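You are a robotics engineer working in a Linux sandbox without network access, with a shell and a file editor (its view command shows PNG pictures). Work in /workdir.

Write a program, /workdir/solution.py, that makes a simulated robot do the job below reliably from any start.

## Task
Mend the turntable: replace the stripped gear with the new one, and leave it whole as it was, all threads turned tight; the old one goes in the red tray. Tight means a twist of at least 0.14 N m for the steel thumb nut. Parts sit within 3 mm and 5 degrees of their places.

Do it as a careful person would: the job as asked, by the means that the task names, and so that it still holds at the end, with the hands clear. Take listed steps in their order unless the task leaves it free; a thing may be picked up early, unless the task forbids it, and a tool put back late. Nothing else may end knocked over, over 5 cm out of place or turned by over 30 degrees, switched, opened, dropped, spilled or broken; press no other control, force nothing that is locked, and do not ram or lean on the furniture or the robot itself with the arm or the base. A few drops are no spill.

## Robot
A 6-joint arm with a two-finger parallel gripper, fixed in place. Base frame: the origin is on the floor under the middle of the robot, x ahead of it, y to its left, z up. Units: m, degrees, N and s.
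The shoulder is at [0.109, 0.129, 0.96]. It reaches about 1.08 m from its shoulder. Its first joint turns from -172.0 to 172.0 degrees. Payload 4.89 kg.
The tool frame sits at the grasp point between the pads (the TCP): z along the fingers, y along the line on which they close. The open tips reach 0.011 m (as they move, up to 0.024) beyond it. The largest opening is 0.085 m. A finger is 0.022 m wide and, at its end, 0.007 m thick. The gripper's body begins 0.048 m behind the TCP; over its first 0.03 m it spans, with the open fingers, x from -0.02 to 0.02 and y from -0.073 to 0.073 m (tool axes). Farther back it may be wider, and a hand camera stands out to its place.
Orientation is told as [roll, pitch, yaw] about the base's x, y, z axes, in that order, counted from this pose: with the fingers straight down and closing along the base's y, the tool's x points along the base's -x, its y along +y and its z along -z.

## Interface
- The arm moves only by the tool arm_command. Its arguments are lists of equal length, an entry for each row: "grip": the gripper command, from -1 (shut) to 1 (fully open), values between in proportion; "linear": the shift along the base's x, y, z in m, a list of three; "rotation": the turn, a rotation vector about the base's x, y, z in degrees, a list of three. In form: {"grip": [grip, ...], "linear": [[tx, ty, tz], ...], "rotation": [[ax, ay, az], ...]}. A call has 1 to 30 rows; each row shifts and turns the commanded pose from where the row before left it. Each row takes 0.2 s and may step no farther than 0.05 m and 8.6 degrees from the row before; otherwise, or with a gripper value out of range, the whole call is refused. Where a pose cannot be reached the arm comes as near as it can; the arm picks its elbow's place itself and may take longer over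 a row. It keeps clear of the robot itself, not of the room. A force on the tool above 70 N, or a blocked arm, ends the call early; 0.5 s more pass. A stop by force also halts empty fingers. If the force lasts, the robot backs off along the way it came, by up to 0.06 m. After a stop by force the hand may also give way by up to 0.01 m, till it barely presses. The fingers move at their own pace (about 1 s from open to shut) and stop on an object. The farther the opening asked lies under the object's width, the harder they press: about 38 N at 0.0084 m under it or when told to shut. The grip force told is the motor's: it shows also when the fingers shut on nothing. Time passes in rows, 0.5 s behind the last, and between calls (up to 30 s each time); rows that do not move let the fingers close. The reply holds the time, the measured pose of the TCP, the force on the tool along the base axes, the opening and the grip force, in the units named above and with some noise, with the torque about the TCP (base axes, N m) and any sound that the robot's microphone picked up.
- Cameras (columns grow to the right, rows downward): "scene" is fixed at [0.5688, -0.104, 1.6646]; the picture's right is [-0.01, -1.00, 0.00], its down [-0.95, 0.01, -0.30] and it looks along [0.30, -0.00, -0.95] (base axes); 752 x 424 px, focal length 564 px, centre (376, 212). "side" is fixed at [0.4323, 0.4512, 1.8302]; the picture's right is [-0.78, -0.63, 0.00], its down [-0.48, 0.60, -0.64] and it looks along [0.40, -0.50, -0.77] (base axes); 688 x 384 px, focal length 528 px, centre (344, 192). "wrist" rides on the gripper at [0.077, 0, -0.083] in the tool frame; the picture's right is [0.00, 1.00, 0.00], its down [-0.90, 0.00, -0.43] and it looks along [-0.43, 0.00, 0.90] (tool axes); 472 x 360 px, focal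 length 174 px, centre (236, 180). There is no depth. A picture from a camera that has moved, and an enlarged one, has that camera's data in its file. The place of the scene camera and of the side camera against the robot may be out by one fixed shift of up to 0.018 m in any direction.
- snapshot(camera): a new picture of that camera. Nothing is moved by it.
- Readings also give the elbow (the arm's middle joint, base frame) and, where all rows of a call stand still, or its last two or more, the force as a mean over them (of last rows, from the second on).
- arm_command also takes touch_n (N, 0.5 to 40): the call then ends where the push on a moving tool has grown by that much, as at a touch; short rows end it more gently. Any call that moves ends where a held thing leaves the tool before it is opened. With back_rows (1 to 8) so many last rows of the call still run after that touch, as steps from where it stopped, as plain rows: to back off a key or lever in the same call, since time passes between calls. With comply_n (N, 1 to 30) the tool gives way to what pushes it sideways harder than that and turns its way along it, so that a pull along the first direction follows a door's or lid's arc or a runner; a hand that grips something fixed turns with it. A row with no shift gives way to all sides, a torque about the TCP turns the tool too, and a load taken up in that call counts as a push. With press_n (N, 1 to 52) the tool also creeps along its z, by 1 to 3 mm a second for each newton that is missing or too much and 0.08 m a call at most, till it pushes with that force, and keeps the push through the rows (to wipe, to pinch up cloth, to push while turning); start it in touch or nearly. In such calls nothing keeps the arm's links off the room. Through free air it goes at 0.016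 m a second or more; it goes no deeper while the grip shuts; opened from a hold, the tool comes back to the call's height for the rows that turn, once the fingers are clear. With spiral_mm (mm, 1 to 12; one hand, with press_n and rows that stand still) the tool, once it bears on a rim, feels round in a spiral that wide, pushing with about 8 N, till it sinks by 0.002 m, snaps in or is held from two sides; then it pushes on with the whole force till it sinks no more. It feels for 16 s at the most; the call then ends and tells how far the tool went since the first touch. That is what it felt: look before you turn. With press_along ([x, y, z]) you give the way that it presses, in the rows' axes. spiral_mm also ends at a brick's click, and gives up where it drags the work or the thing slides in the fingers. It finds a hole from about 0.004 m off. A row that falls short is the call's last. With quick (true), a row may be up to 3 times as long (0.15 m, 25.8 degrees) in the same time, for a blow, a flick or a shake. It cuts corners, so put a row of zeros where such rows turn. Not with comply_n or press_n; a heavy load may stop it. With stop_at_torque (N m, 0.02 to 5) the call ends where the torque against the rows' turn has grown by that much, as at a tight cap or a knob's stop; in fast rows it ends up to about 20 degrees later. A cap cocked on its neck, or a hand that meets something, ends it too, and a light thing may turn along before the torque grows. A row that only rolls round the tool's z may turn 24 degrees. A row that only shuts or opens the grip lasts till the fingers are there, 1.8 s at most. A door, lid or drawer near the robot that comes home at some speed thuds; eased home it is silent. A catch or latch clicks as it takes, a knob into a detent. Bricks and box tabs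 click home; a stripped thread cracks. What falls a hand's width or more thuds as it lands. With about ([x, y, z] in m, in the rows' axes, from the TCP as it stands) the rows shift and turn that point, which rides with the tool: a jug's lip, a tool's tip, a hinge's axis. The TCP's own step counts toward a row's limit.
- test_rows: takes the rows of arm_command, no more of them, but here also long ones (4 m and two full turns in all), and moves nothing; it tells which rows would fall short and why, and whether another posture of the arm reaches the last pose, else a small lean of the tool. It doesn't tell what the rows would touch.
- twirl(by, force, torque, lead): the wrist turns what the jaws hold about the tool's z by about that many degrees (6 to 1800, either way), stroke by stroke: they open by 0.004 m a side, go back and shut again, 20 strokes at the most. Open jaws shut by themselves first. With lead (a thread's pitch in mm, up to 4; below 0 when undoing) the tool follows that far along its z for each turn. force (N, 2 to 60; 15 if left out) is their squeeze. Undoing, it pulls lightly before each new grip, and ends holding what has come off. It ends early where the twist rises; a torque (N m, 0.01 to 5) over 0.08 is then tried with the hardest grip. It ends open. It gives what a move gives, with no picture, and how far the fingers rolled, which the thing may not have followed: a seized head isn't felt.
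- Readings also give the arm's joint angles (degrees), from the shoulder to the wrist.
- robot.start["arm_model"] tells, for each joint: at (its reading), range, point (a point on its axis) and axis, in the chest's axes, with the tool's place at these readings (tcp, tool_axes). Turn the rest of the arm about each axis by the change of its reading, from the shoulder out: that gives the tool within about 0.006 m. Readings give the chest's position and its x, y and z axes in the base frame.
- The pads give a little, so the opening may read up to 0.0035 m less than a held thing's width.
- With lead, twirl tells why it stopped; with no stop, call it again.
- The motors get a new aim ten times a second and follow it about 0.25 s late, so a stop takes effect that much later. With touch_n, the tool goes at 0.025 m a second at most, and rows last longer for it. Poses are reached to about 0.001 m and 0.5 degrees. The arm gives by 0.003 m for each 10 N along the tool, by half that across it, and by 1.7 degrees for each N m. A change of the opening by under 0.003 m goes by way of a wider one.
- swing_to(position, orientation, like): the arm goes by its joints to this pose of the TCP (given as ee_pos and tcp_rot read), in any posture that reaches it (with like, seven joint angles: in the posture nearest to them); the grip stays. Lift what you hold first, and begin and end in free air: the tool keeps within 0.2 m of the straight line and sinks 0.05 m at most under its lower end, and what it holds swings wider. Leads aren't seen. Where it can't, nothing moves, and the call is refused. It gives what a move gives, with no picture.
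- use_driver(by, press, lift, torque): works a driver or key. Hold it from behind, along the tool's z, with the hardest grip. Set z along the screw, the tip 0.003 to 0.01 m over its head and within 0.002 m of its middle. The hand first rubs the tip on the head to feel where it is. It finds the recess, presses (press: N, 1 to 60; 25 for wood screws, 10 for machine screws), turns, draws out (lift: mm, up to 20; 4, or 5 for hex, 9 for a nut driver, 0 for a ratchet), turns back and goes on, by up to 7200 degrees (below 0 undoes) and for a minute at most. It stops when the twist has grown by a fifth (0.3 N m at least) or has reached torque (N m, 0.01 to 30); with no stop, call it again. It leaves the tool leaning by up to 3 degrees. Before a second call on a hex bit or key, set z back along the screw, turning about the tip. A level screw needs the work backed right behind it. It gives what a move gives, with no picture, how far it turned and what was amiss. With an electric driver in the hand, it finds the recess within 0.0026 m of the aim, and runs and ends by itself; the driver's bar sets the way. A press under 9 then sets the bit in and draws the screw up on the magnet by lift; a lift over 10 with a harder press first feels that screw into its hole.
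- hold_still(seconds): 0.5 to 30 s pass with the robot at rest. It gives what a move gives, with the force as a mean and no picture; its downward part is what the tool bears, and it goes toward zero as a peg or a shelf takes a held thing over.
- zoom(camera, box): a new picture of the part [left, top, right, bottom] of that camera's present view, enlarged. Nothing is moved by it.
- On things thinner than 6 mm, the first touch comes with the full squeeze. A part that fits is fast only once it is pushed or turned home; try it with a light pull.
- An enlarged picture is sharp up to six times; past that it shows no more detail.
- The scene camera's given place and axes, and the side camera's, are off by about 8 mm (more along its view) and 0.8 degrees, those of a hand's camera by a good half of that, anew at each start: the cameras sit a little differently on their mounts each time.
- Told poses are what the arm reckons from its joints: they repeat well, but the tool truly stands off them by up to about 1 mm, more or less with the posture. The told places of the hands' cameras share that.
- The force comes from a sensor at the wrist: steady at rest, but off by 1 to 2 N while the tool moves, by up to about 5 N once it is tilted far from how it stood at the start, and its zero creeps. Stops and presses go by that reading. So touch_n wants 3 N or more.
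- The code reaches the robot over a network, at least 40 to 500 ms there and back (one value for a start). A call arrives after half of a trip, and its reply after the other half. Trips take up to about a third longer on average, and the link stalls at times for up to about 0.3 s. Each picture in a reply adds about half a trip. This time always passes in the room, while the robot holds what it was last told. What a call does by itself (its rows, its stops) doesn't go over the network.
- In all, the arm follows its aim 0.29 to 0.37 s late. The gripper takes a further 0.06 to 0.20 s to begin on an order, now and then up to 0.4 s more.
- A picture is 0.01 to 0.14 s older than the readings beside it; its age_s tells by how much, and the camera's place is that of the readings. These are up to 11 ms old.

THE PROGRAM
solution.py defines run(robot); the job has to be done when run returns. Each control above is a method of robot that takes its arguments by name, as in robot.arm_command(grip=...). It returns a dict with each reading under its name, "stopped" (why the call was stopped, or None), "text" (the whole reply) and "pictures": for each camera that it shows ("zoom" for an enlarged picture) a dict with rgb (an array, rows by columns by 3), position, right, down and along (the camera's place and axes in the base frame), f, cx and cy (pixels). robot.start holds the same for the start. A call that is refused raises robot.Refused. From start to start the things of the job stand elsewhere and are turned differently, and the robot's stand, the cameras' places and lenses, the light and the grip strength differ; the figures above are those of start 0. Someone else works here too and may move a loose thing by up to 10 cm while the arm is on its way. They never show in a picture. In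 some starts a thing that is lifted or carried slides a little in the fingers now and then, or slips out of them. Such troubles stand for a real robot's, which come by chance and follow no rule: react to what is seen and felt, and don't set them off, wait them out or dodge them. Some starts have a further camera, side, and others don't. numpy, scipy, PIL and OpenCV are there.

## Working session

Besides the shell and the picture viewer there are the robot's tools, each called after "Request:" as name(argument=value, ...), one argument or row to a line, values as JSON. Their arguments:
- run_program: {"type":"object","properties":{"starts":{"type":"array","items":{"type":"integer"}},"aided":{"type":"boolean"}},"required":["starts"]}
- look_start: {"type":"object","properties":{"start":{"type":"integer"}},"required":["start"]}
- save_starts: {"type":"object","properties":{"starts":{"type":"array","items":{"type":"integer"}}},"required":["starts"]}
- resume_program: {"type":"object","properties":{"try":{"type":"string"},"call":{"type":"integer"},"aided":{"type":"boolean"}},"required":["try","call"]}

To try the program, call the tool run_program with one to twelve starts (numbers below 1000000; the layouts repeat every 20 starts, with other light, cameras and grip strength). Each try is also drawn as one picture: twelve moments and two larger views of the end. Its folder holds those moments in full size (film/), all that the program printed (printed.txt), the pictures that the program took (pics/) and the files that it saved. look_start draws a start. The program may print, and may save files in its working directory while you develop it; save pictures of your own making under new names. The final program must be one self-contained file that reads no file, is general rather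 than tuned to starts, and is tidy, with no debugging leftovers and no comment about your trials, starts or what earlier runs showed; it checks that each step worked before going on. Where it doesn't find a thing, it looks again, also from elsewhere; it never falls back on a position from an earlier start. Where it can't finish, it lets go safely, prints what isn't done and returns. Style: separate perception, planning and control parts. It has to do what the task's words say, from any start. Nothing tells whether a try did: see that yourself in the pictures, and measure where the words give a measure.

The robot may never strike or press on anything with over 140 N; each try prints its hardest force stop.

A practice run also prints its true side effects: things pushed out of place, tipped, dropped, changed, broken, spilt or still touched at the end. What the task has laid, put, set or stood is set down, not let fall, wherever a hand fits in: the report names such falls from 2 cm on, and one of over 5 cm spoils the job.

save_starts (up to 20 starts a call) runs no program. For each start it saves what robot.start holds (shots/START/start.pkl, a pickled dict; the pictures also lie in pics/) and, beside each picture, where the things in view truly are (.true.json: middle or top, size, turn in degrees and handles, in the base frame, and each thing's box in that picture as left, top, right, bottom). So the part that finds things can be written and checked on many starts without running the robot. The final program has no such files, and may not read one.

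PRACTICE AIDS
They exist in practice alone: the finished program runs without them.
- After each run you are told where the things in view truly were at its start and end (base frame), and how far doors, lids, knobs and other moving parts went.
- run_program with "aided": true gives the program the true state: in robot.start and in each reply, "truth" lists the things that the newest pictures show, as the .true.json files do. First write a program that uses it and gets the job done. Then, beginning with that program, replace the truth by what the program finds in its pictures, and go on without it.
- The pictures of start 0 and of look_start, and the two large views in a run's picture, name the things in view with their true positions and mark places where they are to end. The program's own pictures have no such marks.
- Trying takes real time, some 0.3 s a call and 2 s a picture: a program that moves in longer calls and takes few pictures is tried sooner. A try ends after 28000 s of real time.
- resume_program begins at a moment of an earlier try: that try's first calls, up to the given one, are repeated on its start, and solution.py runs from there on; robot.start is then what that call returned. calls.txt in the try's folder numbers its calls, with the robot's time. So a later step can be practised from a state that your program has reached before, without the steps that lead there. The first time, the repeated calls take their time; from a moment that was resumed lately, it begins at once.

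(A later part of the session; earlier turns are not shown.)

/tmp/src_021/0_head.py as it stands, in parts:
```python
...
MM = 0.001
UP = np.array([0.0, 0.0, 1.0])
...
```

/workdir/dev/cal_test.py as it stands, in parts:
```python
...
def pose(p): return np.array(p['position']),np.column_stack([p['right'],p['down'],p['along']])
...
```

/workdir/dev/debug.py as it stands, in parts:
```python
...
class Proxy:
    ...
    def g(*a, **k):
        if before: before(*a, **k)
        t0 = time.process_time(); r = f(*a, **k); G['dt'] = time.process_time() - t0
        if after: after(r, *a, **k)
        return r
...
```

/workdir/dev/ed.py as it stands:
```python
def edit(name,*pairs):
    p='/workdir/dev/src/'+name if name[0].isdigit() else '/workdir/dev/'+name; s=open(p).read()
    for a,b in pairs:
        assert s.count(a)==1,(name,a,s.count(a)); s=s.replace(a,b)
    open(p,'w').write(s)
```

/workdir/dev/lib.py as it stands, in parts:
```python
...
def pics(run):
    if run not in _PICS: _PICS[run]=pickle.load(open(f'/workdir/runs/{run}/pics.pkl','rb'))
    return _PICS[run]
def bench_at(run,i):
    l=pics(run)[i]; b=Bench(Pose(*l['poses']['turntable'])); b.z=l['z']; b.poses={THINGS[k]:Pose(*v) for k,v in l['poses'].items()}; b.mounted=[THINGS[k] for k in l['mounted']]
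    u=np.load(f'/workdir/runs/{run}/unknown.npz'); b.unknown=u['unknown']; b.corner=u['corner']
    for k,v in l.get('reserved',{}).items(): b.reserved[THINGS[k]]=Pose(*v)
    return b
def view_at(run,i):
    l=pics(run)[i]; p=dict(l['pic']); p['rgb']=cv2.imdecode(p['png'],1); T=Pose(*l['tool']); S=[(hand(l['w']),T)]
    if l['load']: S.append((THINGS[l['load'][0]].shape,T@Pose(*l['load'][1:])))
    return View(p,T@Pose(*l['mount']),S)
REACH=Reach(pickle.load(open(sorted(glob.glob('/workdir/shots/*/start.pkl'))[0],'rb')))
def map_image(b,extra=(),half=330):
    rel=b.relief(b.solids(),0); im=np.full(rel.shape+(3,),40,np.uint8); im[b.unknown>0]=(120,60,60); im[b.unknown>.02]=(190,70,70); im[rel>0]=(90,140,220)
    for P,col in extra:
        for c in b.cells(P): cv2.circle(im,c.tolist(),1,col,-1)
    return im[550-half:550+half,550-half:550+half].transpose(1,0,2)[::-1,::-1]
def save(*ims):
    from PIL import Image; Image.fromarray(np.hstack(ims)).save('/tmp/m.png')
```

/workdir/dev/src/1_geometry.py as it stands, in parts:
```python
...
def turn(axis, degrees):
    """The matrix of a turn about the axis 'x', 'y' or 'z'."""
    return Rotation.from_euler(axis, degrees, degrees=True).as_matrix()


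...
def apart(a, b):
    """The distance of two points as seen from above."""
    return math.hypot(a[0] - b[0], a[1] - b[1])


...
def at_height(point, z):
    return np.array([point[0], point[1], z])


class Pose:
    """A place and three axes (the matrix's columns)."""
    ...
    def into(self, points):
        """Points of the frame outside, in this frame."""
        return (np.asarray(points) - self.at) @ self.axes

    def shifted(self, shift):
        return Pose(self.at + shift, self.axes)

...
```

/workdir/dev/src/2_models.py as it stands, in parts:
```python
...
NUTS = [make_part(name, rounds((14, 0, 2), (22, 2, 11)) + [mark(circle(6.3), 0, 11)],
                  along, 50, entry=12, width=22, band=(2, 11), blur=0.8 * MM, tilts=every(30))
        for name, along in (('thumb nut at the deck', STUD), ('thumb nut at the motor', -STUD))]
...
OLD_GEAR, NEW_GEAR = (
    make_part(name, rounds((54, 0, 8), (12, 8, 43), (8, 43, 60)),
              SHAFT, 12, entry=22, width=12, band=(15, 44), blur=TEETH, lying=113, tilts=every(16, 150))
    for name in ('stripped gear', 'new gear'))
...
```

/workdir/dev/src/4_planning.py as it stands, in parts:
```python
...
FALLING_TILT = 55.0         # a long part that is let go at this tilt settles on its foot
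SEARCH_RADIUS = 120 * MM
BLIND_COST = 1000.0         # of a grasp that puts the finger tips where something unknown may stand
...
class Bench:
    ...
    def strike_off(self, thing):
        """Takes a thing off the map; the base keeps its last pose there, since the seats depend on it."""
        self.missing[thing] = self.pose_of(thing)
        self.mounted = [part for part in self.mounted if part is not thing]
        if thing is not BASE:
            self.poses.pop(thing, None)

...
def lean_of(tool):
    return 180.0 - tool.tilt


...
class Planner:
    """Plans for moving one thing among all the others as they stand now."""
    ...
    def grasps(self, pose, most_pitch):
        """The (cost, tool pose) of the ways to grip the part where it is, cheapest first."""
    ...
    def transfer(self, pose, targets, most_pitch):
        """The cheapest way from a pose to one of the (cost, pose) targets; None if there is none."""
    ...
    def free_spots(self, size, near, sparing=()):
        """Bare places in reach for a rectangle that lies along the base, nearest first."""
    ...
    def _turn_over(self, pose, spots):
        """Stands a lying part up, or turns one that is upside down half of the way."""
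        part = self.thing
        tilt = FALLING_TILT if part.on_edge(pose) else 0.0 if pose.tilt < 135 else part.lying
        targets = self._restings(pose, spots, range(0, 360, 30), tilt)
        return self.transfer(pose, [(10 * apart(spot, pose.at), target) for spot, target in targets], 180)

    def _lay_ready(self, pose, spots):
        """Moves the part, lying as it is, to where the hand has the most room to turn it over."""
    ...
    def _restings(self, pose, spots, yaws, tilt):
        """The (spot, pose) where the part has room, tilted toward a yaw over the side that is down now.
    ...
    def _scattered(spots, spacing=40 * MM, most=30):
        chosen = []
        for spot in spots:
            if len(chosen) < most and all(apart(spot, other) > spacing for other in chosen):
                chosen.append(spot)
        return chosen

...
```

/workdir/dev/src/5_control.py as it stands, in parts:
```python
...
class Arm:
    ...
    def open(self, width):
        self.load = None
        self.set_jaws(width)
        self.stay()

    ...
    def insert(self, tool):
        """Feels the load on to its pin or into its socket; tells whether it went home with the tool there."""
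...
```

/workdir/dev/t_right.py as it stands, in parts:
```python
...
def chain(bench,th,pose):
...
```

Request:
run_program(
  starts=[110,111,112,113,114,115,116,117,118,119],
  aided=true,
)

```text
start 110: the program ran to its end; ended at 1503 s after 673 calls; force stops 0; side effects: none; picture: runs/022_start110/film.png
truly, at the start (base frame, m): new gear middle [0.813, -0.303, 0.771], turned -137.0 degrees; black step gear middle [0.74, -0.077, 0.766], turned -90.0 degrees; brass step gear middle [0.74, -0.106, 0.771], turned -90.0 degrees; aluminium bearing plate middle [0.74, -0.081, 0.786], turned -90.0 degrees; turntable motor middle [0.74, -0.13, 0.796], turned -90.0 degrees; blue index disc middle [0.74, -0.043, 0.8], turned -90.0 degrees; turntable deck middle [0.74, -0.043, 0.811], turned -90.0 degrees; steel thumb nut middle [0.74, -0.173, 0.795], turned -90.0 degrees; stripped gear middle [0.74, -0.043, 0.783], turned -90.0 degrees; red tray top [0.695, -0.305, 0.744], turned -90.0 degrees; purple tank wagon middle [0.603, -0.51, 0.756], turned -93.0 degrees; brown railcar middle [0.655, -0.452, 0.756], turned -89.0 degrees
truly, at the end (base frame, m): new gear middle [0.74, -0.043, 0.783], turned -47.0 degrees; black step gear middle [0.74, -0.077, 0.766], turned 154.0 degrees; brass step gear middle [0.74, -0.106, 0.771], turned -89.0 degrees; aluminium bearing plate middle [0.74, -0.081, 0.786], turned -90.0 degrees; turntable motor middle [0.74, -0.13, 0.796], turned -90.0 degrees; blue index disc middle [0.74, -0.043, 0.8], turned -90.0 degrees; turntable deck middle [0.74, -0.043, 0.811], turned -90.0 degrees; steel thumb nut middle [0.739, -0.173, 0.795], turned 78.0 degrees; stripped gear middle [0.703, -0.299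, 0.775], turned -94.0 degrees; red tray top [0.695, -0.305, 0.744], turned -90.0 degrees; purple tank wagon middle [0.603, -0.51, 0.756], turned -93.0 degrees; brown railcar middle [0.655, -0.452, 0.756], turned -89.0 degrees
taking off the brass gear: it slipped out of the fingers; trying again
taking off the black gear: it slipped out of the fingers; trying again
taking off the stripped gear: it slipped out of the fingers; trying again
fitting the brass gear: it slipped out of the fingers; trying again
fitting the bearing plate: it slipped out of the fingers; trying again
fitting the deck: it slipped out of the fingers; trying again
The turntable is mended, and the stripped gear is in the red tray.

start 111: the program ran to its end; ended at 1837 s after 743 calls; force stops 0; side effects: none; picture: runs/022_start111/film.png
truly, at the start (base frame, m): new gear middle [0.95, -0.161, 0.771], turned -176.0 degrees; black step gear middle [0.74, 0.073, 0.766], turned -90.0 degrees; brass step gear middle [0.74, 0.044, 0.771], turned -90.0 degrees; aluminium bearing plate middle [0.74, 0.069, 0.786], turned -90.0 degrees; turntable motor middle [0.74, 0.02, 0.796], turned -90.0 degrees; blue index disc middle [0.74, 0.107, 0.8], turned -90.0 degrees; turntable deck middle [0.74, 0.107, 0.811], turned -90.0 degrees; steel thumb nut middle [0.74, 0.162, 0.795], turned -90.0 degrees; steel thumb nut middle [0.74, -0.023, 0.795], turned -90.0 degrees; stripped gear middle [0.74, 0.107, 0.783], turned -90.0 degrees; red tray top [0.695, -0.155, 0.744], turned -90.0 degrees; purple tank wagon middle [0.603, -0.36, 0.756], turned -93.0 degrees; white goods wagon middle [0.603, -0.417, 0.756], turned -88.0 degrees; brown railcar middle [0.655, -0.302, 0.756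], turned -89.0 degrees; blue coal wagon middle [0.603, -0.474, 0.751], turned -90.0 degrees; yellow tank wagon middle [0.603, -0.531, 0.756], turned -92.0 degrees
truly, at the end (base frame, m): 
taking off the bearing plate: it slipped out of the fingers; trying again
taking off the brass gear: it slipped out of the fingers; trying again
fitting the brass gear: it slipped out of the fingers; trying again
fitting the thumb nut at the motor: it slipped out of the fingers; trying again
fitting the thumb nut at the motor: it lies where the hand cannot take it; trying again
fitting the thumb nut at the motor: it lies where the hand cannot take it; trying again
fitting the thumb nut at the motor: it lies where the hand cannot take it; trying again
fitting the thumb nut at the motor: it lies where the hand cannot take it; trying again
fitting the thumb nut at the motor: it lies where the hand cannot take it; trying again
fitting the thumb nut at the motor: it lies where the hand cannot take it; trying again
fitting the thumb nut at the motor: it lies where the hand cannot take it; trying again
fitting the thumb nut at the motor: it lies where the hand cannot take it; trying again
Stopped: fitting the thumb nut at the motor failed 9 times. Not done: fitting the thumb nut at the motor; fitting the motor; fitting the index disc; fitting the deck; checking the tray.

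start 112: the program ran to its end; ended at 3160 s after 1024 calls; force stops 0; side effects: none; picture: runs/022_start112/film.png
truly, at the start (base frame, m): new gear middle [0.856, -0.298, 0.771], turned 86.0 degrees; black step gear middle [0.74, -0.127, 0.766], turned -90.0 degrees; brass step gear middle [0.74, -0.156, 0.771], turned -90.0 degrees; aluminium bearing plate middle [0.74, -0.131, 0.786], turned -90.0 degrees; turntable motor middle [0.74, -0.18, 0.796], turned -90.0 degrees; blue index disc middle [0.74, -0.093, 0.8], turned -90.0 degrees; turntable deck middle [0.74, -0.093, 0.811], turned -90.0 degrees; steel thumb nut middle [0.74, -0.038, 0.795], turned -90.0 degrees; steel thumb nut middle [0.74, -0.223, 0.795], turned -90.0 degrees; stripped gear middle [0.74, -0.093, 0.783], turned -90.0 degrees; red tray top [0.734, -0.359, 0.744], turned -66.0 degrees; purple tank wagon middle [0.603, -0.56, 0.756], turned -93.0 degrees; white goods wagon middle [0.603, -0.617, 0.756], turned -88.0 degrees
truly, at the end (base frame, m): 
taking off the deck: it slipped out of the fingers; trying again
taking off the thumb nut at the deck: it slipped out of the fingers; trying again
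taking off the thumb nut at the deck: it does not stay where it is put; trying again
taking off the thumb nut at the deck: it does not stay where it is put; trying again
taking off the thumb nut at the deck: it does not stay where it is put; trying again
taking off the thumb nut at the deck: it does not stay where it is put; trying again
taking off the thumb nut at the deck: it does not stay where it is put; trying again
taking off the thumb nut at the deck: it does not stay where it is put; trying again
taking off the thumb nut at the deck: it lies where the hand cannot take it; trying again
taking off the thumb nut at the deck: it lies where the hand cannot take it; trying again
Stopped: taking off the thumb nut at the deck failed 9 times. Not done: taking off the thumb nut at the deck; taking off the thumb nut at the motor; taking off the bearing plate; taking off the brass gear; taking off the black gear; taking off the stripped gear; fitting the new gear; fitting the black gear; fitting the brass gear; fitting the bearing plate; fitting the thumb nut at the deck; fitting the thumb nut at the motor; fitting the motor; fitting the index disc; fitting the deck; checking the tray.

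start 113: the program ran to its end; ended at 852 s after 355 calls; force stops 0; side effects: none; picture: runs/022_start113/film.png
truly, at the start (base frame, m): new gear middle [0.868, 0.061, 0.771], turned 6.0 degrees; black step gear middle [0.74, 0.023, 0.766], turned -90.0 degrees; brass step gear middle [0.74, -0.006, 0.771], turned -90.0 degrees; aluminium bearing plate middle [0.74, 0.019, 0.786], turned -90.0 degrees; turntable motor middle [0.74, -0.03, 0.796], turned -90.0 degrees; blue index disc middle [0.74, 0.057, 0.8], turned -90.0 degrees; turntable deck middle [0.74, 0.057, 0.811], turned -90.0 degrees; steel thumb nut middle [0.74, -0.073, 0.795], turned -90.0 degrees; stripped gear middle [0.74, 0.057, 0.783], turned -90.0 degrees; red tray top [0.695, -0.205, 0.744], turned -90.0 degrees; turntable base middle [0.74, 0.02, 0.77], turned -90.0 degrees; red tray middle [0.695, -0.205, 0.755], turned -90.0 degrees
truly, at the end (base frame, m): new gear middle [0.868, 0.061, 0.771], turned 6.0 degrees; black step gear middle [0.656, 0.145, 0.754], turned -90.0 degrees; brass step gear middle [0.81, -0.131, 0.75], turned -90.0 degrees; aluminium bearing plate middle [0.641, 0.02, 0.744], turned -90.0 degrees; turntable motor middle [0.865, -0.061, 0.767], turned 180.0 degrees; blue index disc middle [0.74, 0.18, 0.744], turned -90.0 degrees; turntable deck middle [0.84, 0.179, 0.747], turned -90.0 degrees; steel thumb nut middle [0.74, 0.24, 0.745], turned -154.0 degrees; steel thumb nut middle [0.65, -0.12, 0.745], turned -138.0 degrees; stripped gear middle [0.673, -0.028, 0.764], turned -48.0 degrees; red tray top [0.695, -0.205, 0.744], turned -90.0 degrees; turntable base middle [0.74, 0.02, 0.77], turned -90.0 degrees; red tray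 middle [0.695, -0.205, 0.755], turned -90.0 degrees
taking off the bearing plate: it slipped out of the fingers; trying again
taking off the black gear: it slipped out of the fingers; trying again
taking off the stripped gear: it slipped out of the fingers; trying again
taking off the stripped gear: it lies where the hand cannot take it; trying again
taking off the stripped gear: it lies where the hand cannot take it; trying again
taking off the stripped gear: it lies where the hand cannot take it; trying again
taking off the stripped gear: it lies where the hand cannot take it; trying again
taking off the stripped gear: it lies where the hand cannot take it; trying again
taking off the stripped gear: it lies where the hand cannot take it; trying again
taking off the stripped gear: it lies where the hand cannot take it; trying again
taking off the stripped gear: it lies where the hand cannot take it; trying again
Stopped: taking off the stripped gear failed 9 times. Not done: taking off the stripped gear; fitting the new gear; fitting the black gear; fitting the brass gear; fitting the bearing plate; fitting the thumb nut at the deck; fitting the thumb nut at the motor; fitting the motor; fitting the index disc; fitting the deck; checking the tray.

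start 114: the program ran to its end; ended at 1489 s after 662 calls; force stops 0; side effects: tt rest was pushed out of place; picture: runs/022_start114/film.png
truly, at the start (base frame, m): new gear middle [0.97, -0.036, 0.771], turned 5.0 degrees; black step gear middle [0.84, -0.077, 0.766], turned -90.0 degrees; brass step gear middle [0.84, -0.106, 0.771], turned -90.0 degrees; aluminium bearing plate middle [0.84, -0.081, 0.786], turned -90.0 degrees; turntable motor middle [0.84, -0.13, 0.796], turned -90.0 degrees; blue index disc middle [0.84, -0.043, 0.8], turned -90.0 degrees; turntable deck middle [0.84, -0.043, 0.811], turned -90.0 degrees; steel thumb nut middle [0.84, -0.173, 0.795], turned -90.0 degrees; stripped gear middle [0.84, -0.043, 0.783], turned -90.0 degrees; red tray top [0.811, -0.286, 0.744], turned -121.0 degrees; turntable base middle [0.84, -0.08, 0.77], turned -90.0 degrees; red tray middle [0.811, -0.286, 0.755], turned -121.0 degrees
truly, at the end (base frame, m): new gear middle [0.84, -0.043, 0.783], turned 95.0 degrees; black step gear middle [0.84, -0.077, 0.766], turned -91.0 degrees; brass step gear middle [0.84, -0.106, 0.771], turned -91.0 degrees; aluminium bearing plate middle [0.84, -0.081, 0.786], turned -90.0 degrees; turntable motor middle [0.84, -0.13, 0.796], turned -90.0 degrees; blue index disc middle [0.84, -0.043, 0.8], turned -90.0 degrees; turntable deck middle [0.84, -0.043, 0.811], turned -90.0 degrees; steel thumb nut middle [0.84, -0.173, 0.795], turned 85.0 degrees; stripped gear middle [0.812, -0.285, 0.775], turned -119.0 degrees; red tray top [0.811, -0.286, 0.744], turned -121.0 degrees; turntable base middle [0.84, -0.08, 0.77], turned -90.0 degrees; red tray middle [0.811, -0.286, 0.755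], turned -121.0 degrees
taking off the motor: it slipped out of the fingers; trying again
taking off the thumb nut at the motor: it slipped out of the fingers; trying again
taking off the bearing plate: it slipped out of the fingers; trying again
The turntable is mended, and the stripped gear is in the red tray.

start 115: the program ran to its end; ended at 1182 s after 511 calls; force stops 0; side effects: none; picture: runs/022_start115/film.png
truly, at the start (base frame, m): new gear middle [0.871, -0.331, 0.771], turned 90.0 degrees; black step gear middle [0.74, -0.077, 0.766], turned -90.0 degrees; brass step gear middle [0.74, -0.106, 0.771], turned -90.0 degrees; aluminium bearing plate middle [0.74, -0.081, 0.786], turned -90.0 degrees; turntable motor middle [0.74, -0.13, 0.796], turned -90.0 degrees; blue index disc middle [0.74, -0.043, 0.8], turned -90.0 degrees; turntable deck middle [0.74, -0.043, 0.811], turned -90.0 degrees; steel thumb nut middle [0.74, -0.173, 0.795], turned -90.0 degrees; stripped gear middle [0.74, -0.043, 0.783], turned -90.0 degrees; red tray top [0.695, -0.305, 0.744], turned -90.0 degrees; turntable base middle [0.74, -0.08, 0.77], turned -90.0 degrees; red tray middle [0.695, -0.305, 0.755], turned -90.0 degrees; wooden motor rest middle [0.865, -0.16, 0.75], turned -90.0 degrees
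truly, at the end (base frame, m): new gear middle [0.815, -0.094, 0.755], turned 22.0 degrees; black step gear middle [0.637, -0.108, 0.754], turned -90.0 degrees; brass step gear middle [0.63, -0.17, 0.75], turned -90.0 degrees; aluminium bearing plate middle [0.701, 0.156, 0.744], turned -89.0 degrees; turntable motor middle [0.866, -0.16, 0.767], turned -179.0 degrees; blue index disc middle [0.631, -0.04, 0.744], turned -90.0 degrees; turntable deck middle [0.844, -0.04, 0.747], turned -92.0 degrees; steel thumb nut middle [0.78, 0.069, 0.745], turned -146.0 degrees; steel thumb nut middle [0.8, -0.231, 0.745], turned -130.0 degrees; stripped gear middle [0.695, -0.306, 0.775], turned -85.0 degrees; red tray top [0.695, -0.305, 0.744], turned -90.0 degrees; turntable base middle [0.74, -0.08, 0.77], turned -90.0 degrees; red tray middle [0.695, -0.305, 0.755], turned -90.0 degrees; wooden motor rest middle [0.865, -0.16, 0.75], turned -90.0 degrees
taking off the motor: it slipped out of the fingers; trying again
taking off the bearing plate: it slipped out of the fingers; trying again
taking off the black gear: it slipped out of the fingers; trying again
taking off the stripped gear: it slipped out of the fingers; trying again
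fitting the new gear: it slipped out of the fingers; trying again
fitting the new gear: the fingers met something on the way to it; trying again
fitting the new gear: it lies where the hand cannot take it; trying again
fitting the new gear: it lies where the hand cannot take it; trying again
fitting the new gear: it lies where the hand cannot take it; trying again
fitting the new gear: it lies where the hand cannot take it; trying again
fitting the new gear: it lies where the hand cannot take it; trying again
fitting the new gear: it lies where the hand cannot take it; trying again
fitting the new gear: it lies where the hand cannot take it; trying again
Stopped: fitting the new gear failed 9 times. Not done: fitting the new gear; fitting the black gear; fitting the brass gear; fitting the bearing plate; fitting the thumb nut at the deck; fitting the thumb nut at the motor; fitting the motor; fitting the index disc; fitting the deck; checking the tray.

start 116: the program ran to its end; ended at 3510 s after 1285 calls; force stops 0; side effects: none; picture: runs/022_start116/film.png
truly, at the start (base frame, m): new gear middle [0.811, -0.178, 0.771], turned 64.0 degrees; black step gear middle [0.69, 0.023, 0.766], turned -90.0 degrees; brass step gear middle [0.69, -0.006, 0.771], turned -90.0 degrees; aluminium bearing plate middle [0.69, 0.019, 0.786], turned -90.0 degrees; turntable motor middle [0.69, -0.03, 0.796], turned -90.0 degrees; blue index disc middle [0.69, 0.057, 0.8], turned -90.0 degrees; turntable deck middle [0.69, 0.057, 0.811], turned -90.0 degrees; steel thumb nut middle [0.69, 0.112, 0.795], turned -90.0 degrees; steel thumb nut middle [0.69, -0.073, 0.795], turned -90.0 degrees; stripped gear middle [0.69, 0.057, 0.783], turned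 -90.0 degrees; red tray top [0.646, -0.165, 0.744], turned -177.0 degrees; purple tank wagon middle [0.553, -0.41, 0.756], turned -93.0 degrees; white goods wagon middle [0.553, -0.467, 0.756], turned -88.0 degrees; brown railcar middle [0.605, -0.352, 0.756], turned -89.0 degrees; blue coal wagon middle [0.553, -0.524, 0.751], turned -90.0 degrees; yellow tank wagon middle [0.553, -0.581, 0.756], turned -92.0 degrees
truly, at the end (base frame, m): new gear middle [0.69, 0.057, 0.783], turned 154.0 degrees; black step gear middle [0.69, 0.023, 0.766], turned -98.0 degrees; brass step gear middle [0.69, -0.006, 0.771], turned -131.0 degrees; aluminium bearing plate middle [0.69, 0.02, 0.786], turned -90.0 degrees; turntable motor middle [0.815, -0.06, 0.767], turned -90.0 degrees; blue index disc middle [0.681, 0.174, 0.744], turned -89.0 degrees; turntable deck middle [0.794, 0.058, 0.747], turned -88.0 degrees; steel thumb nut middle [0.69, 0.112, 0.795], turned 92.0 degrees; steel thumb nut middle [1.064, -0.263, 0.745], turned -47.0 degrees; stripped gear middle [0.647, -0.165, 0.775], turned -177.0 degrees; red tray top [0.646, -0.165, 0.744], turned -177.0 degrees; purple tank wagon middle [0.553, -0.41, 0.756], turned -93.0 degrees; white goods wagon middle [0.553, -0.467, 0.756], turned -88.0 degrees; brown railcar middle [0.605, -0.352, 0.756], turned -89.0 degrees; blue coal wagon middle [0.553, -0.524, 0.751], turned -90.0 degrees; yellow tank wagon middle [0.553, -0.581, 0.756], turned -92.0 degrees
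taking off the index disc: it slipped out of the fingers; trying again
taking off the brass gear: it slipped out of the fingers; trying again
taking off the brass gear: the fingers met something on the way to it; trying again
fitting the new gear: it slipped out of the fingers; trying again
fitting the black gear: it has shifted in the fingers; trying again
fitting the black gear: it slipped out of the fingers; trying again
fitting the brass gear: it slipped out of the fingers; trying again
fitting the brass gear: it slipped out of the fingers; trying again
fitting the bearing plate: it slipped out of the fingers; trying again
fitting the thumb nut at the deck: it slipped out of the fingers; trying again
fitting the thumb nut at the motor: it slipped out of the fingers; trying again
fitting the thumb nut at the motor: it does not go home; trying again
fitting the thumb nut at the motor: it does not stay where it is put; trying again
fitting the thumb nut at the motor: it does not stay where it is put; trying again
fitting the thumb nut at the motor: it does not stay where it is put; trying again
fitting the thumb nut at the motor: the finger tips do not feel it; trying again
fitting the thumb nut at the motor: the finger tips do not feel it; trying again
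fitting the thumb nut at the motor: the finger tips do not feel it; trying again
fitting the thumb nut at the motor: the finger tips do not feel it; trying again
Stopped: fitting the thumb nut at the motor failed 9 times. Not done: fitting the thumb nut at the motor; fitting the motor; fitting the index disc; fitting the deck; checking the tray.

start 117: the program ran to its end; ended at 1684 s after 765 calls; force stops 0; side effects: none; picture: runs/022_start117/film.png
truly, at the start (base frame, m): new gear middle [0.888, -0.266, 0.771], turned -31.0 degrees; black step gear middle [0.79, -0.027, 0.766], turned -90.0 degrees; brass step gear middle [0.79, -0.056, 0.771], turned -90.0 degrees; aluminium bearing plate middle [0.79, -0.031, 0.786], turned -90.0 degrees; turntable motor middle [0.79, -0.08, 0.796], turned -90.0 degrees; blue index disc middle [0.79, 0.007, 0.8], turned -90.0 degrees; turntable deck middle [0.79, 0.007, 0.811], turned -90.0 degrees; steel thumb nut middle [0.79, 0.062, 0.795], turned -90.0 degrees; steel thumb nut middle [0.79, -0.123, 0.795], turned -90.0 degrees; stripped gear middle [0.79, 0.007, 0.783], turned -90.0 degrees; red tray top [0.745, -0.255, 0.744], turned -90.0 degrees; buffer stop tile middle [0.755, 0.427, 0.751], turned 2.0 degrees; curve tile middle [0.838, 0.344, 0.751], turned -94.0 degrees; mirrored points tile middle [0.68, 0.552, 0.751], turned -93.0 degrees; black switch cap middle [0.86, 0.275, 0.748], turned -90.0 degrees; turntable tile middle [0.838, 0.427, 0.751], turned 178.0 degrees
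truly, at the end (base frame, m): new gear middle [0.79, 0.007, 0.783], turned 58.0 degrees; black step gear middle [0.79, -0.026, 0.766], turned -90.0 degrees; brass step gear middle [0.79, -0.056, 0.771], turned -90.0 degrees; aluminium bearing plate middle [0.79, -0.031, 0.786], turned -89.0 degrees; turntable motor middle [0.79, -0.08, 0.796], turned 0.0 degrees; blue index disc middle [0.79, 0.007, 0.8], turned -91.0 degrees; turntable deck middle [0.79, 0.007, 0.811], turned -90.0 degrees; steel thumb nut middle [0.79, 0.062, 0.795], turned 145.0 degrees; steel thumb nut middle [0.79, -0.123, 0.795], turned 82.0 degrees; stripped gear middle [0.746, -0.255, 0.775], turned 179.0 degrees; red tray top [0.745, -0.255, 0.744], turned -90.0 degrees; buffer stop tile middle [0.755, 0.427, 0.751], turned 2.0 degrees; curve tile middle [0.838, 0.344, 0.751], turned -94.0 degrees; mirrored points tile middle [0.68, 0.552, 0.751], turned -93.0 degrees; black switch cap middle [0.86, 0.275, 0.748], turned -90.0 degrees; turntable tile middle [0.838, 0.427, 0.751], turned 178.0 degrees
taking off the index disc: it slipped out of the fingers; trying again
taking off the thumb nut at the deck: it slipped out of the fingers; trying again
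taking off the bearing plate: it slipped out of the fingers; trying again
fitting the black gear: it slipped out of the fingers; trying again
fitting the motor: it slipped out of the fingers; trying again
fitting the deck: it slipped out of the fingers; trying again
fitting the deck: it lies where the hand cannot take it; trying again
The turntable is mended, and the stripped gear is in the red tray.

start 118: the program ran to its end; ended at 1543 s after 726 calls; force stops 0; side effects: none; picture: runs/022_start118/film.png
truly, at the start (base frame, m): new gear middle [0.916, -0.31, 0.771], turned -82.0 degrees; black step gear middle [0.84, -0.077, 0.766], turned -90.0 degrees; aluminium bearing plate middle [0.84, -0.081, 0.786], turned -90.0 degrees; turntable motor middle [0.84, -0.13, 0.796], turned -90.0 degrees; blue index disc middle [0.84, -0.043, 0.8], turned -90.0 degrees; turntable deck middle [0.84, -0.043, 0.811], turned -90.0 degrees; steel thumb nut middle [0.84, 0.012, 0.795], turned -90.0 degrees; steel thumb nut middle [0.84, -0.173, 0.795], turned -90.0 degrees; stripped gear middle [0.84, -0.043, 0.783], turned -90.0 degrees; red tray top [0.795, -0.305, 0.744], turned -90.0 degrees; turntable base middle [0.84, -0.08, 0.77], turned -90.0 degrees
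truly, at the end (base frame, m): new gear middle [0.84, -0.043, 0.783], turned 10.0 degrees; black step gear middle [0.839, -0.077, 0.766], turned -91.0 degrees; aluminium bearing plate middle [0.84, -0.08, 0.786], turned -90.0 degrees; turntable motor middle [0.84, -0.129, 0.796], turned -90.0 degrees; blue index disc middle [0.84, -0.042, 0.8], turned -90.0 degrees; turntable deck middle [0.839, -0.043, 0.811], turned -90.0 degrees; steel thumb nut middle [0.839, 0.012, 0.795], turned 81.0 degrees; steel thumb nut middle [0.84, -0.173, 0.795], turned 131.0 degrees; stripped gear middle [0.795, -0.306, 0.775], turned -90.0 degrees; red tray top [0.795, -0.305, 0.744], turned -90.0 degrees; turntable base middle [0.84, -0.08, 0.77], turned -90.0 degrees
taking off the motor: it slipped out of the fingers; trying again
taking off the motor: the fingers met something on the way to it; trying again
taking off the thumb nut at the motor: it slipped out of the fingers; trying again
taking off the bearing plate: it slipped out of the fingers; trying again
fitting the black gear: it slipped out of the fingers; trying again
fitting the brass gear: it slipped out of the fingers; trying again
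fitting the brass gear: it slipped out of the fingers; trying again
The turntable is mended, and the stripped gear is in the red tray.

start 119: the program ran to its end; ended at 1811 s after 804 calls; force stops 0; side effects: none; picture: runs/022_start119/film.png
truly, at the start (base frame, m): new gear middle [0.902, -0.279, 0.771], turned 170.0 degrees; black step gear middle [0.79, -0.077, 0.766], turned -90.0 degrees; brass step gear middle [0.79, -0.106, 0.771], turned -90.0 degrees; aluminium bearing plate middle [0.79, -0.081, 0.786], turned -90.0 degrees; turntable motor middle [0.79, -0.13, 0.796], turned -90.0 degrees; blue index disc middle [0.79, -0.043, 0.8], turned -90.0 degrees; turntable deck middle [0.79, -0.043, 0.811], turned -90.0 degrees; steel thumb nut middle [0.79, 0.012, 0.795], turned -90.0 degrees; steel thumb nut middle [0.79, -0.173, 0.795], turned -90.0 degrees; stripped gear middle [0.79, -0.043, 0.783], turned -90.0 degrees; red tray top [0.745, -0.305, 0.744], turned -90.0 degrees; purple tank wagon middle [0.653, -0.51, 0.756], turned -93.0 degrees
truly, at the end (base frame, m): new gear middle [0.791, -0.043, 0.783], turned -96.0 degrees; black step gear middle [0.79, -0.077, 0.766], turned -64.0 degrees; brass step gear middle [0.79, -0.106, 0.771], turned 122.0 degrees; aluminium bearing plate middle [0.791, -0.081, 0.786], turned -90.0 degrees; turntable motor middle [0.791, -0.13, 0.796], turned -90.0 degrees; blue index disc middle [0.791, -0.043, 0.8], turned -90.0 degrees; turntable deck middle [0.791, -0.043, 0.811], turned -90.0 degrees; steel thumb nut middle [0.79, 0.012, 0.795], turned 84.0 degrees; steel thumb nut middle [0.79, -0.173, 0.795], turned 81.0 degrees; stripped gear middle [0.746, -0.306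, 0.775], turned -92.0 degrees; red tray top [0.745, -0.305, 0.744], turned -90.0 degrees; purple tank wagon middle [0.653, -0.51, 0.756], turned -93.0 degrees
taking off the bearing plate: it slipped out of the fingers; trying again
taking off the brass gear: it slipped out of the fingers; trying again
taking off the black gear: it slipped out of the fingers; trying again
fitting the new gear: it has slid in the fingers; trying again
fitting the new gear: the new gear is not where it was; trying again
fitting the brass gear: it slipped out of the fingers; trying again
fitting the bearing plate: it slipped out of the fingers; trying again
fitting the thumb nut at the motor: it slipped out of the fingers; trying again
The turntable is mended, and the stripped gear is in the red tray.
```

```bash
cd /workdir; lastdrop(){ grep -v '^      #' runs/$1/log.txt | awk -v N=$2 '/DROP/{buf=""; n=0} {if(n<N){buf=buf "\n" $0}; n++} END{print buf}' | sed -e 's/  */ /g'| cut -c1-150; }; lastdrop 022_start111 14; lastdrop 022_start112 200 | grep -E "DROP|SETBACK|enter|pick|drag|set_down" | head -24;  lastdrop 022_start116 400 | grep -E "DROP|SETBACK|enter|pick|drag|set_down|insert" | head -50
```

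```text
 DROP thumb nut at the motor [-95.6 6. 73.9] # 535
 SETBACK it slipped out of the fingers 1087.1 # 537
 search[133] thumb nut at the motor 2s 
 [726.4 -7.8 755.1] tilt 120 yaw -168 share 0.14 n 0 | true-est [-52.8 -31.2 -7.4] yaw 0.0 tilt 180/120 
 [712.5 -50.2 816.8] tilt 150 yaw 80 share 0.21 n 60 | true-est [-44.1 7.5 -67. ] yaw 0.0 tilt 180/150
 search[136] thumb nut at the motor 16s 
 [669.5 -39.7 737.7] tilt 1 yaw -0 share 0.73 n 43 | true-est [-0.6 -0.2 1.8] yaw -0.0 tilt 180/1 
 [ 641.6 -113.6 772.3] tilt 112 yaw -0 share 0.37 n 21 | true-est [ 22.2 73.6 -25.3] yaw -0.0 tilt 180/112 
 [876. -10.1 779.5] tilt 120 yaw -264 share 0.00 n 0 | true-est [-206.5 -34.6 -31.8] yaw -0.0 tilt 180/120
 search[139] thumb nut at the motor 1s 
 [669.6 -40.4 737.8] tilt 1 yaw 0 share 0.71 n 49 | true-est [-0.6 0.3 1.7] yaw -0.0 tilt 180/1
 enter thumb nut at the motor [669.7 -40.2 750.3] tilt 178 yaw 46 
 look[140] turntable share 0.74 n 573 shift [-0. -0. -0.] spin -0.0 | true-est [-0.4 -0.2 -0.2] yaw 0.3 tilt 0/0
 look[141] red tray share 0.61 n 326 shift [-0.1 0.1 -0. ] spin -0.0 | true-est [-0.2 0.1 0. ] yaw 0.1 tilt 0/0
 DROP thumb nut at the deck [112.7 28. 71. ] # 157
 SETBACK it slipped out of the fingers 358.4 # 159
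 enter thumb nut at the deck [715.4 1.8 752. ] tilt 170 yaw -32 
 set_down -2.4
 drag [-24.1 6.5 0. ]
 enter thumb nut at the deck [704.4 4.8 751.9] tilt 176 yaw -32 
 set_down -1.5
 drag [-6.4 24.2 0. ]
 enter thumb nut at the deck [700.8 22.5 751.8] tilt 177 yaw -32 
 set_down -1.5
 drag [ -0.1 -25. 0. ]
 enter thumb nut at the deck [701.8 18.9 751.6] tilt 177 yaw -32 
 set_down -1.2
 drag [-6.4 24.2 0. ]
 enter thumb nut at the deck [699.6 34.3 751.8] tilt 177 yaw -32 
 set_down -1.2
 drag [ -0. -25. 0.]
 enter thumb nut at the deck [702.5 21.7 751.8] tilt 177 yaw -32 
 set_down -1.2
 drag [-6.4 24.2 0. ]
 enter thumb nut at the deck [701.6 37.7 751.2] tilt 177 yaw -32 
 set_down -0.6
 drag [ -0. -25. 0.]
 SETBACK it does not stay where it is put 812.4 # 292
 DROP thumb nut at the motor [-129.6 -38.7 68.8] # 801
 SETBACK it slipped out of the fingers 1819.1 # 803
 enter thumb nut at the motor [ 760.5 -113.1 738.3] tilt 7 yaw 90 
 pick thumb nut at the motor [ 760.5 -113.1 768.1] yaw -90 lean 0 -> [689.8 -71.9 824.1] yaw -90 lean 0
 insert False [ 0.3 -0.4 -4.1]
 SETBACK it does not go home 1871.7 # 833
 set_down 0.0
 enter thumb nut at the motor [ 749.7 -130.6 750.6] tilt 179 yaw -68 
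 set_down -0.4
 drag [ -0.1 -25. 0. ]
 enter thumb nut at the motor [ 749.9 -144.9 750.4] tilt 174 yaw -68 
 set_down -0.5
 drag [ -0.1 -25. 0. ]
 enter thumb nut at the motor [ 752.8 -157.7 750.4] tilt 177 yaw -68 
 set_down -0.4
 drag [ -0.1 -25. 0. ]
 enter thumb nut at the motor [ 752.3 -164.1 750.6] tilt 173 yaw -68 
 set_down -0.9
 drag [ -0.1 -25. 0. ]
 enter thumb nut at the motor [ 751.6 -175.9 750.6] tilt 179 yaw -68 
 set_down -0.4
 drag [ -0.1 -25. 0. ]
 enter thumb nut at the motor [ 753.5 -184.6 750.5] tilt 173 yaw -67 
 set_down -0.9
 drag [ -0.1 -25. 0. ]
 enter thumb nut at the motor [ 754.3 -200.2 750.9] tilt 173 yaw -66 
 set_down -1.3
 drag [ -0.1 -25. 0. ]
 SETBACK it does not stay where it is put 2273.4 # 957
 enter thumb nut at the motor [ 755.8 -216.2 750.9] tilt 179 yaw -66 
 set_down -0.7
 drag [ -0.1 -25. 0. ]
 enter thumb nut at the motor [ 757.2 -229.4 750.7] tilt 176 yaw -66 
 set_down -0.8
 drag [ -0.1 -25. 0. ]
 enter thumb nut at the motor [ 757.9 -242.9 750.5] tilt 173 yaw -66 
 set_down -1.3
 drag [ -0.1 -25. 0. ]
 enter thumb nut at the motor [ 758.6 -245.9 750.6] tilt 177 yaw -66 
 set_down 1.0
 drag [ -0.1 -25. 0. ]
 enter thumb nut at the motor [ 759.2 -267.1 750.6] tilt 176 yaw -66 
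 set_down 1.1
 drag [ 21.6 -12.5 0. ]
 enter thumb nut at the motor [ 776. -277.1 750.2] tilt 176 yaw -66 
 set_down 1.4
 drag [24.1 -6.5 0. ]
 enter thumb nut at the motor [ 796. -282. 750.9] tilt 178 yaw -66 
 set_down -0.7
 drag [25. -0.1 0. ]
```

```bash
cd /workdir; cat > /tmp/e.py <<'E'
exec(open('/workdir/dev/t_right.py').read().split("if __name__")[0])
run='022_start116'; PP=pics(run); nut=NUTS[1]
i=[k for k,l in enumerate(PP) if nut.name in l['poses'] and Pose(*l['poses'][nut.name]).tilt>170][0]
b=bench_at(run,i); pose=b.poses[nut]; print(i,pose.at,pose.tilt,b.z)
P=Planner(b,REACH,nut); G=P.grasps(pose,180); print(len(G),sorted({round(lean_of(t)) for c,t in G}))
spots=P._scattered(P.free_spots((25*MM,25*MM),pose.at)); print(len(spots))
R=list(P._restings(pose,spots,range(0,360,30),90.)); print(len(R))
print(P._turn_over(pose,spots), P._lay_ready(pose,spots))
flat=Pose(at_height(pose.at,b.z+.011),turn('x',180)); G=P.grasps(flat,180); print(len(G),sorted({round(lean_of(t)) for c,t in G}))
print(P._turn_over(flat,spots))
c,t=max(G,key=lambda g:lean_of(g[1])); print(t.into(flat.at)*1e3, t.at)
E
python /tmp/e.py
```

```text
231 [ 0.75 -0.13  0.75] 178.8705602530427 0.7401170460053299
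320 [1, 4, 5, 6, 9, 10, 11, 14, 15, 16, 19, 20, 21, 24, 25, 26, 29, 30, 31, 34, 35, 36, 39, 40, 41, 44, 45, 46, 50, 51, 55, 60]
30
360
None None
316 [0, 5, 10, 15, 20, 25, 30, 35, 40, 45, 50, 55, 60]
None
[-4.61  0.   16.3 ] [ 0.76 -0.14  0.76]
```

```bash
cd /workdir; cat > /tmp/ed1.py <<'E'
import sys; sys.path.insert(0,'/workdir/dev'); from ed import edit
edit('4_planning.py',("""        targets = self._restings(pose, spots, range(0, 360, 30), tilt)
        return self.transfer(pose, [(10 * apart(spot, pose.at), target) for spot, target in targets], 180)
""","""        targets = [(10 * apart(spot, pose.at) + 3 * fall / MM, target.shifted(UP * fall))
                   for spot, target in self._restings(pose, spots, range(0, 360, 30), tilt) for fall in (0, MOST_FALL)]
        return self.transfer(pose, targets, 180)
"""),
("""SEARCH_RADIUS = 120 * MM""","""MOST_FALL = 6.5 * MM        # for a part so small that the finger tips reach the bench before it
SEARCH_RADIUS = 120 * MM"""))
E
python /tmp/ed1.py; cat > /tmp/e.py <<'E'
exec(open('/workdir/dev/t_right.py').read().split("if __name__")[0])
def last(run,th,k=-1):
    PP=pics(run); i=[j for j,l in enumerate(PP) if th.name in l['poses'] and Pose(*l['poses'][th.name]).tilt>10][k]; return i
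ims=[]
for run,th,k in (('022_start116',NUTS[1],0),('022_start111',NUTS[1],-1),('022_start112',NUTS[0],0),('022_start113',OLD_GEAR,-1),('022_start115',NEW_GEAR,-1)):
    i=last(run,th,k); b=bench_at(run,i); pose=b.poses[th]; t0=time.time()
    ims.append(np.vstack([cv2.resize(map_image(b,half=230),(380,380)),cv2.resize(view_at(run,[j for j in range(i+1) if '_study' in pics(run)[j]['by']][-1]).rgb,(380,290))]))
    b.strike_off(th); print(run,i,th.name,pose.at*1e3,f'tilt {pose.tilt:.0f}',*chain(b,th,pose),f'{time.time()-t0:.0f}s',flush=True)
save(*ims)
E
python /tmp/e.py
```

```text
022_start116 231 thumb nut at the motor [ 749.73 -130.6   750.63] tilt 179 [lean 44>45 tilt>90 d182] [lean 30>60 tilt>0 d75] stands 5s
022_start111 216 thumb nut at the motor [740.15 -85.64 750.51] tilt 178 [lean 2>0 tilt>180 d160] [lean 45>45 tilt>90 d5] [lean 45>45 tilt>0 d5] stands 18s
022_start112 42 thumb nut at the deck [715.39   1.81 752.04] tilt 170 [lean 34>40 tilt>180 d118] [lean 45>45 tilt>90 d6] [lean 45>45 tilt>0 d6] stands 27s
022_start113 100 stripped gear [699.4  -18.49 777.59] tilt 115 [lean 60>55 tilt>0 d241] [lean 0>0 tilt>0 d20] stands 1s
022_start115 155 new gear [805.66 -68.01 766.56] tilt 113 [lean 2>2 tilt>113 d210] [lean 58>55 tilt>0 d28] [lean 0>0 tilt>0 d10] stands 2s
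```

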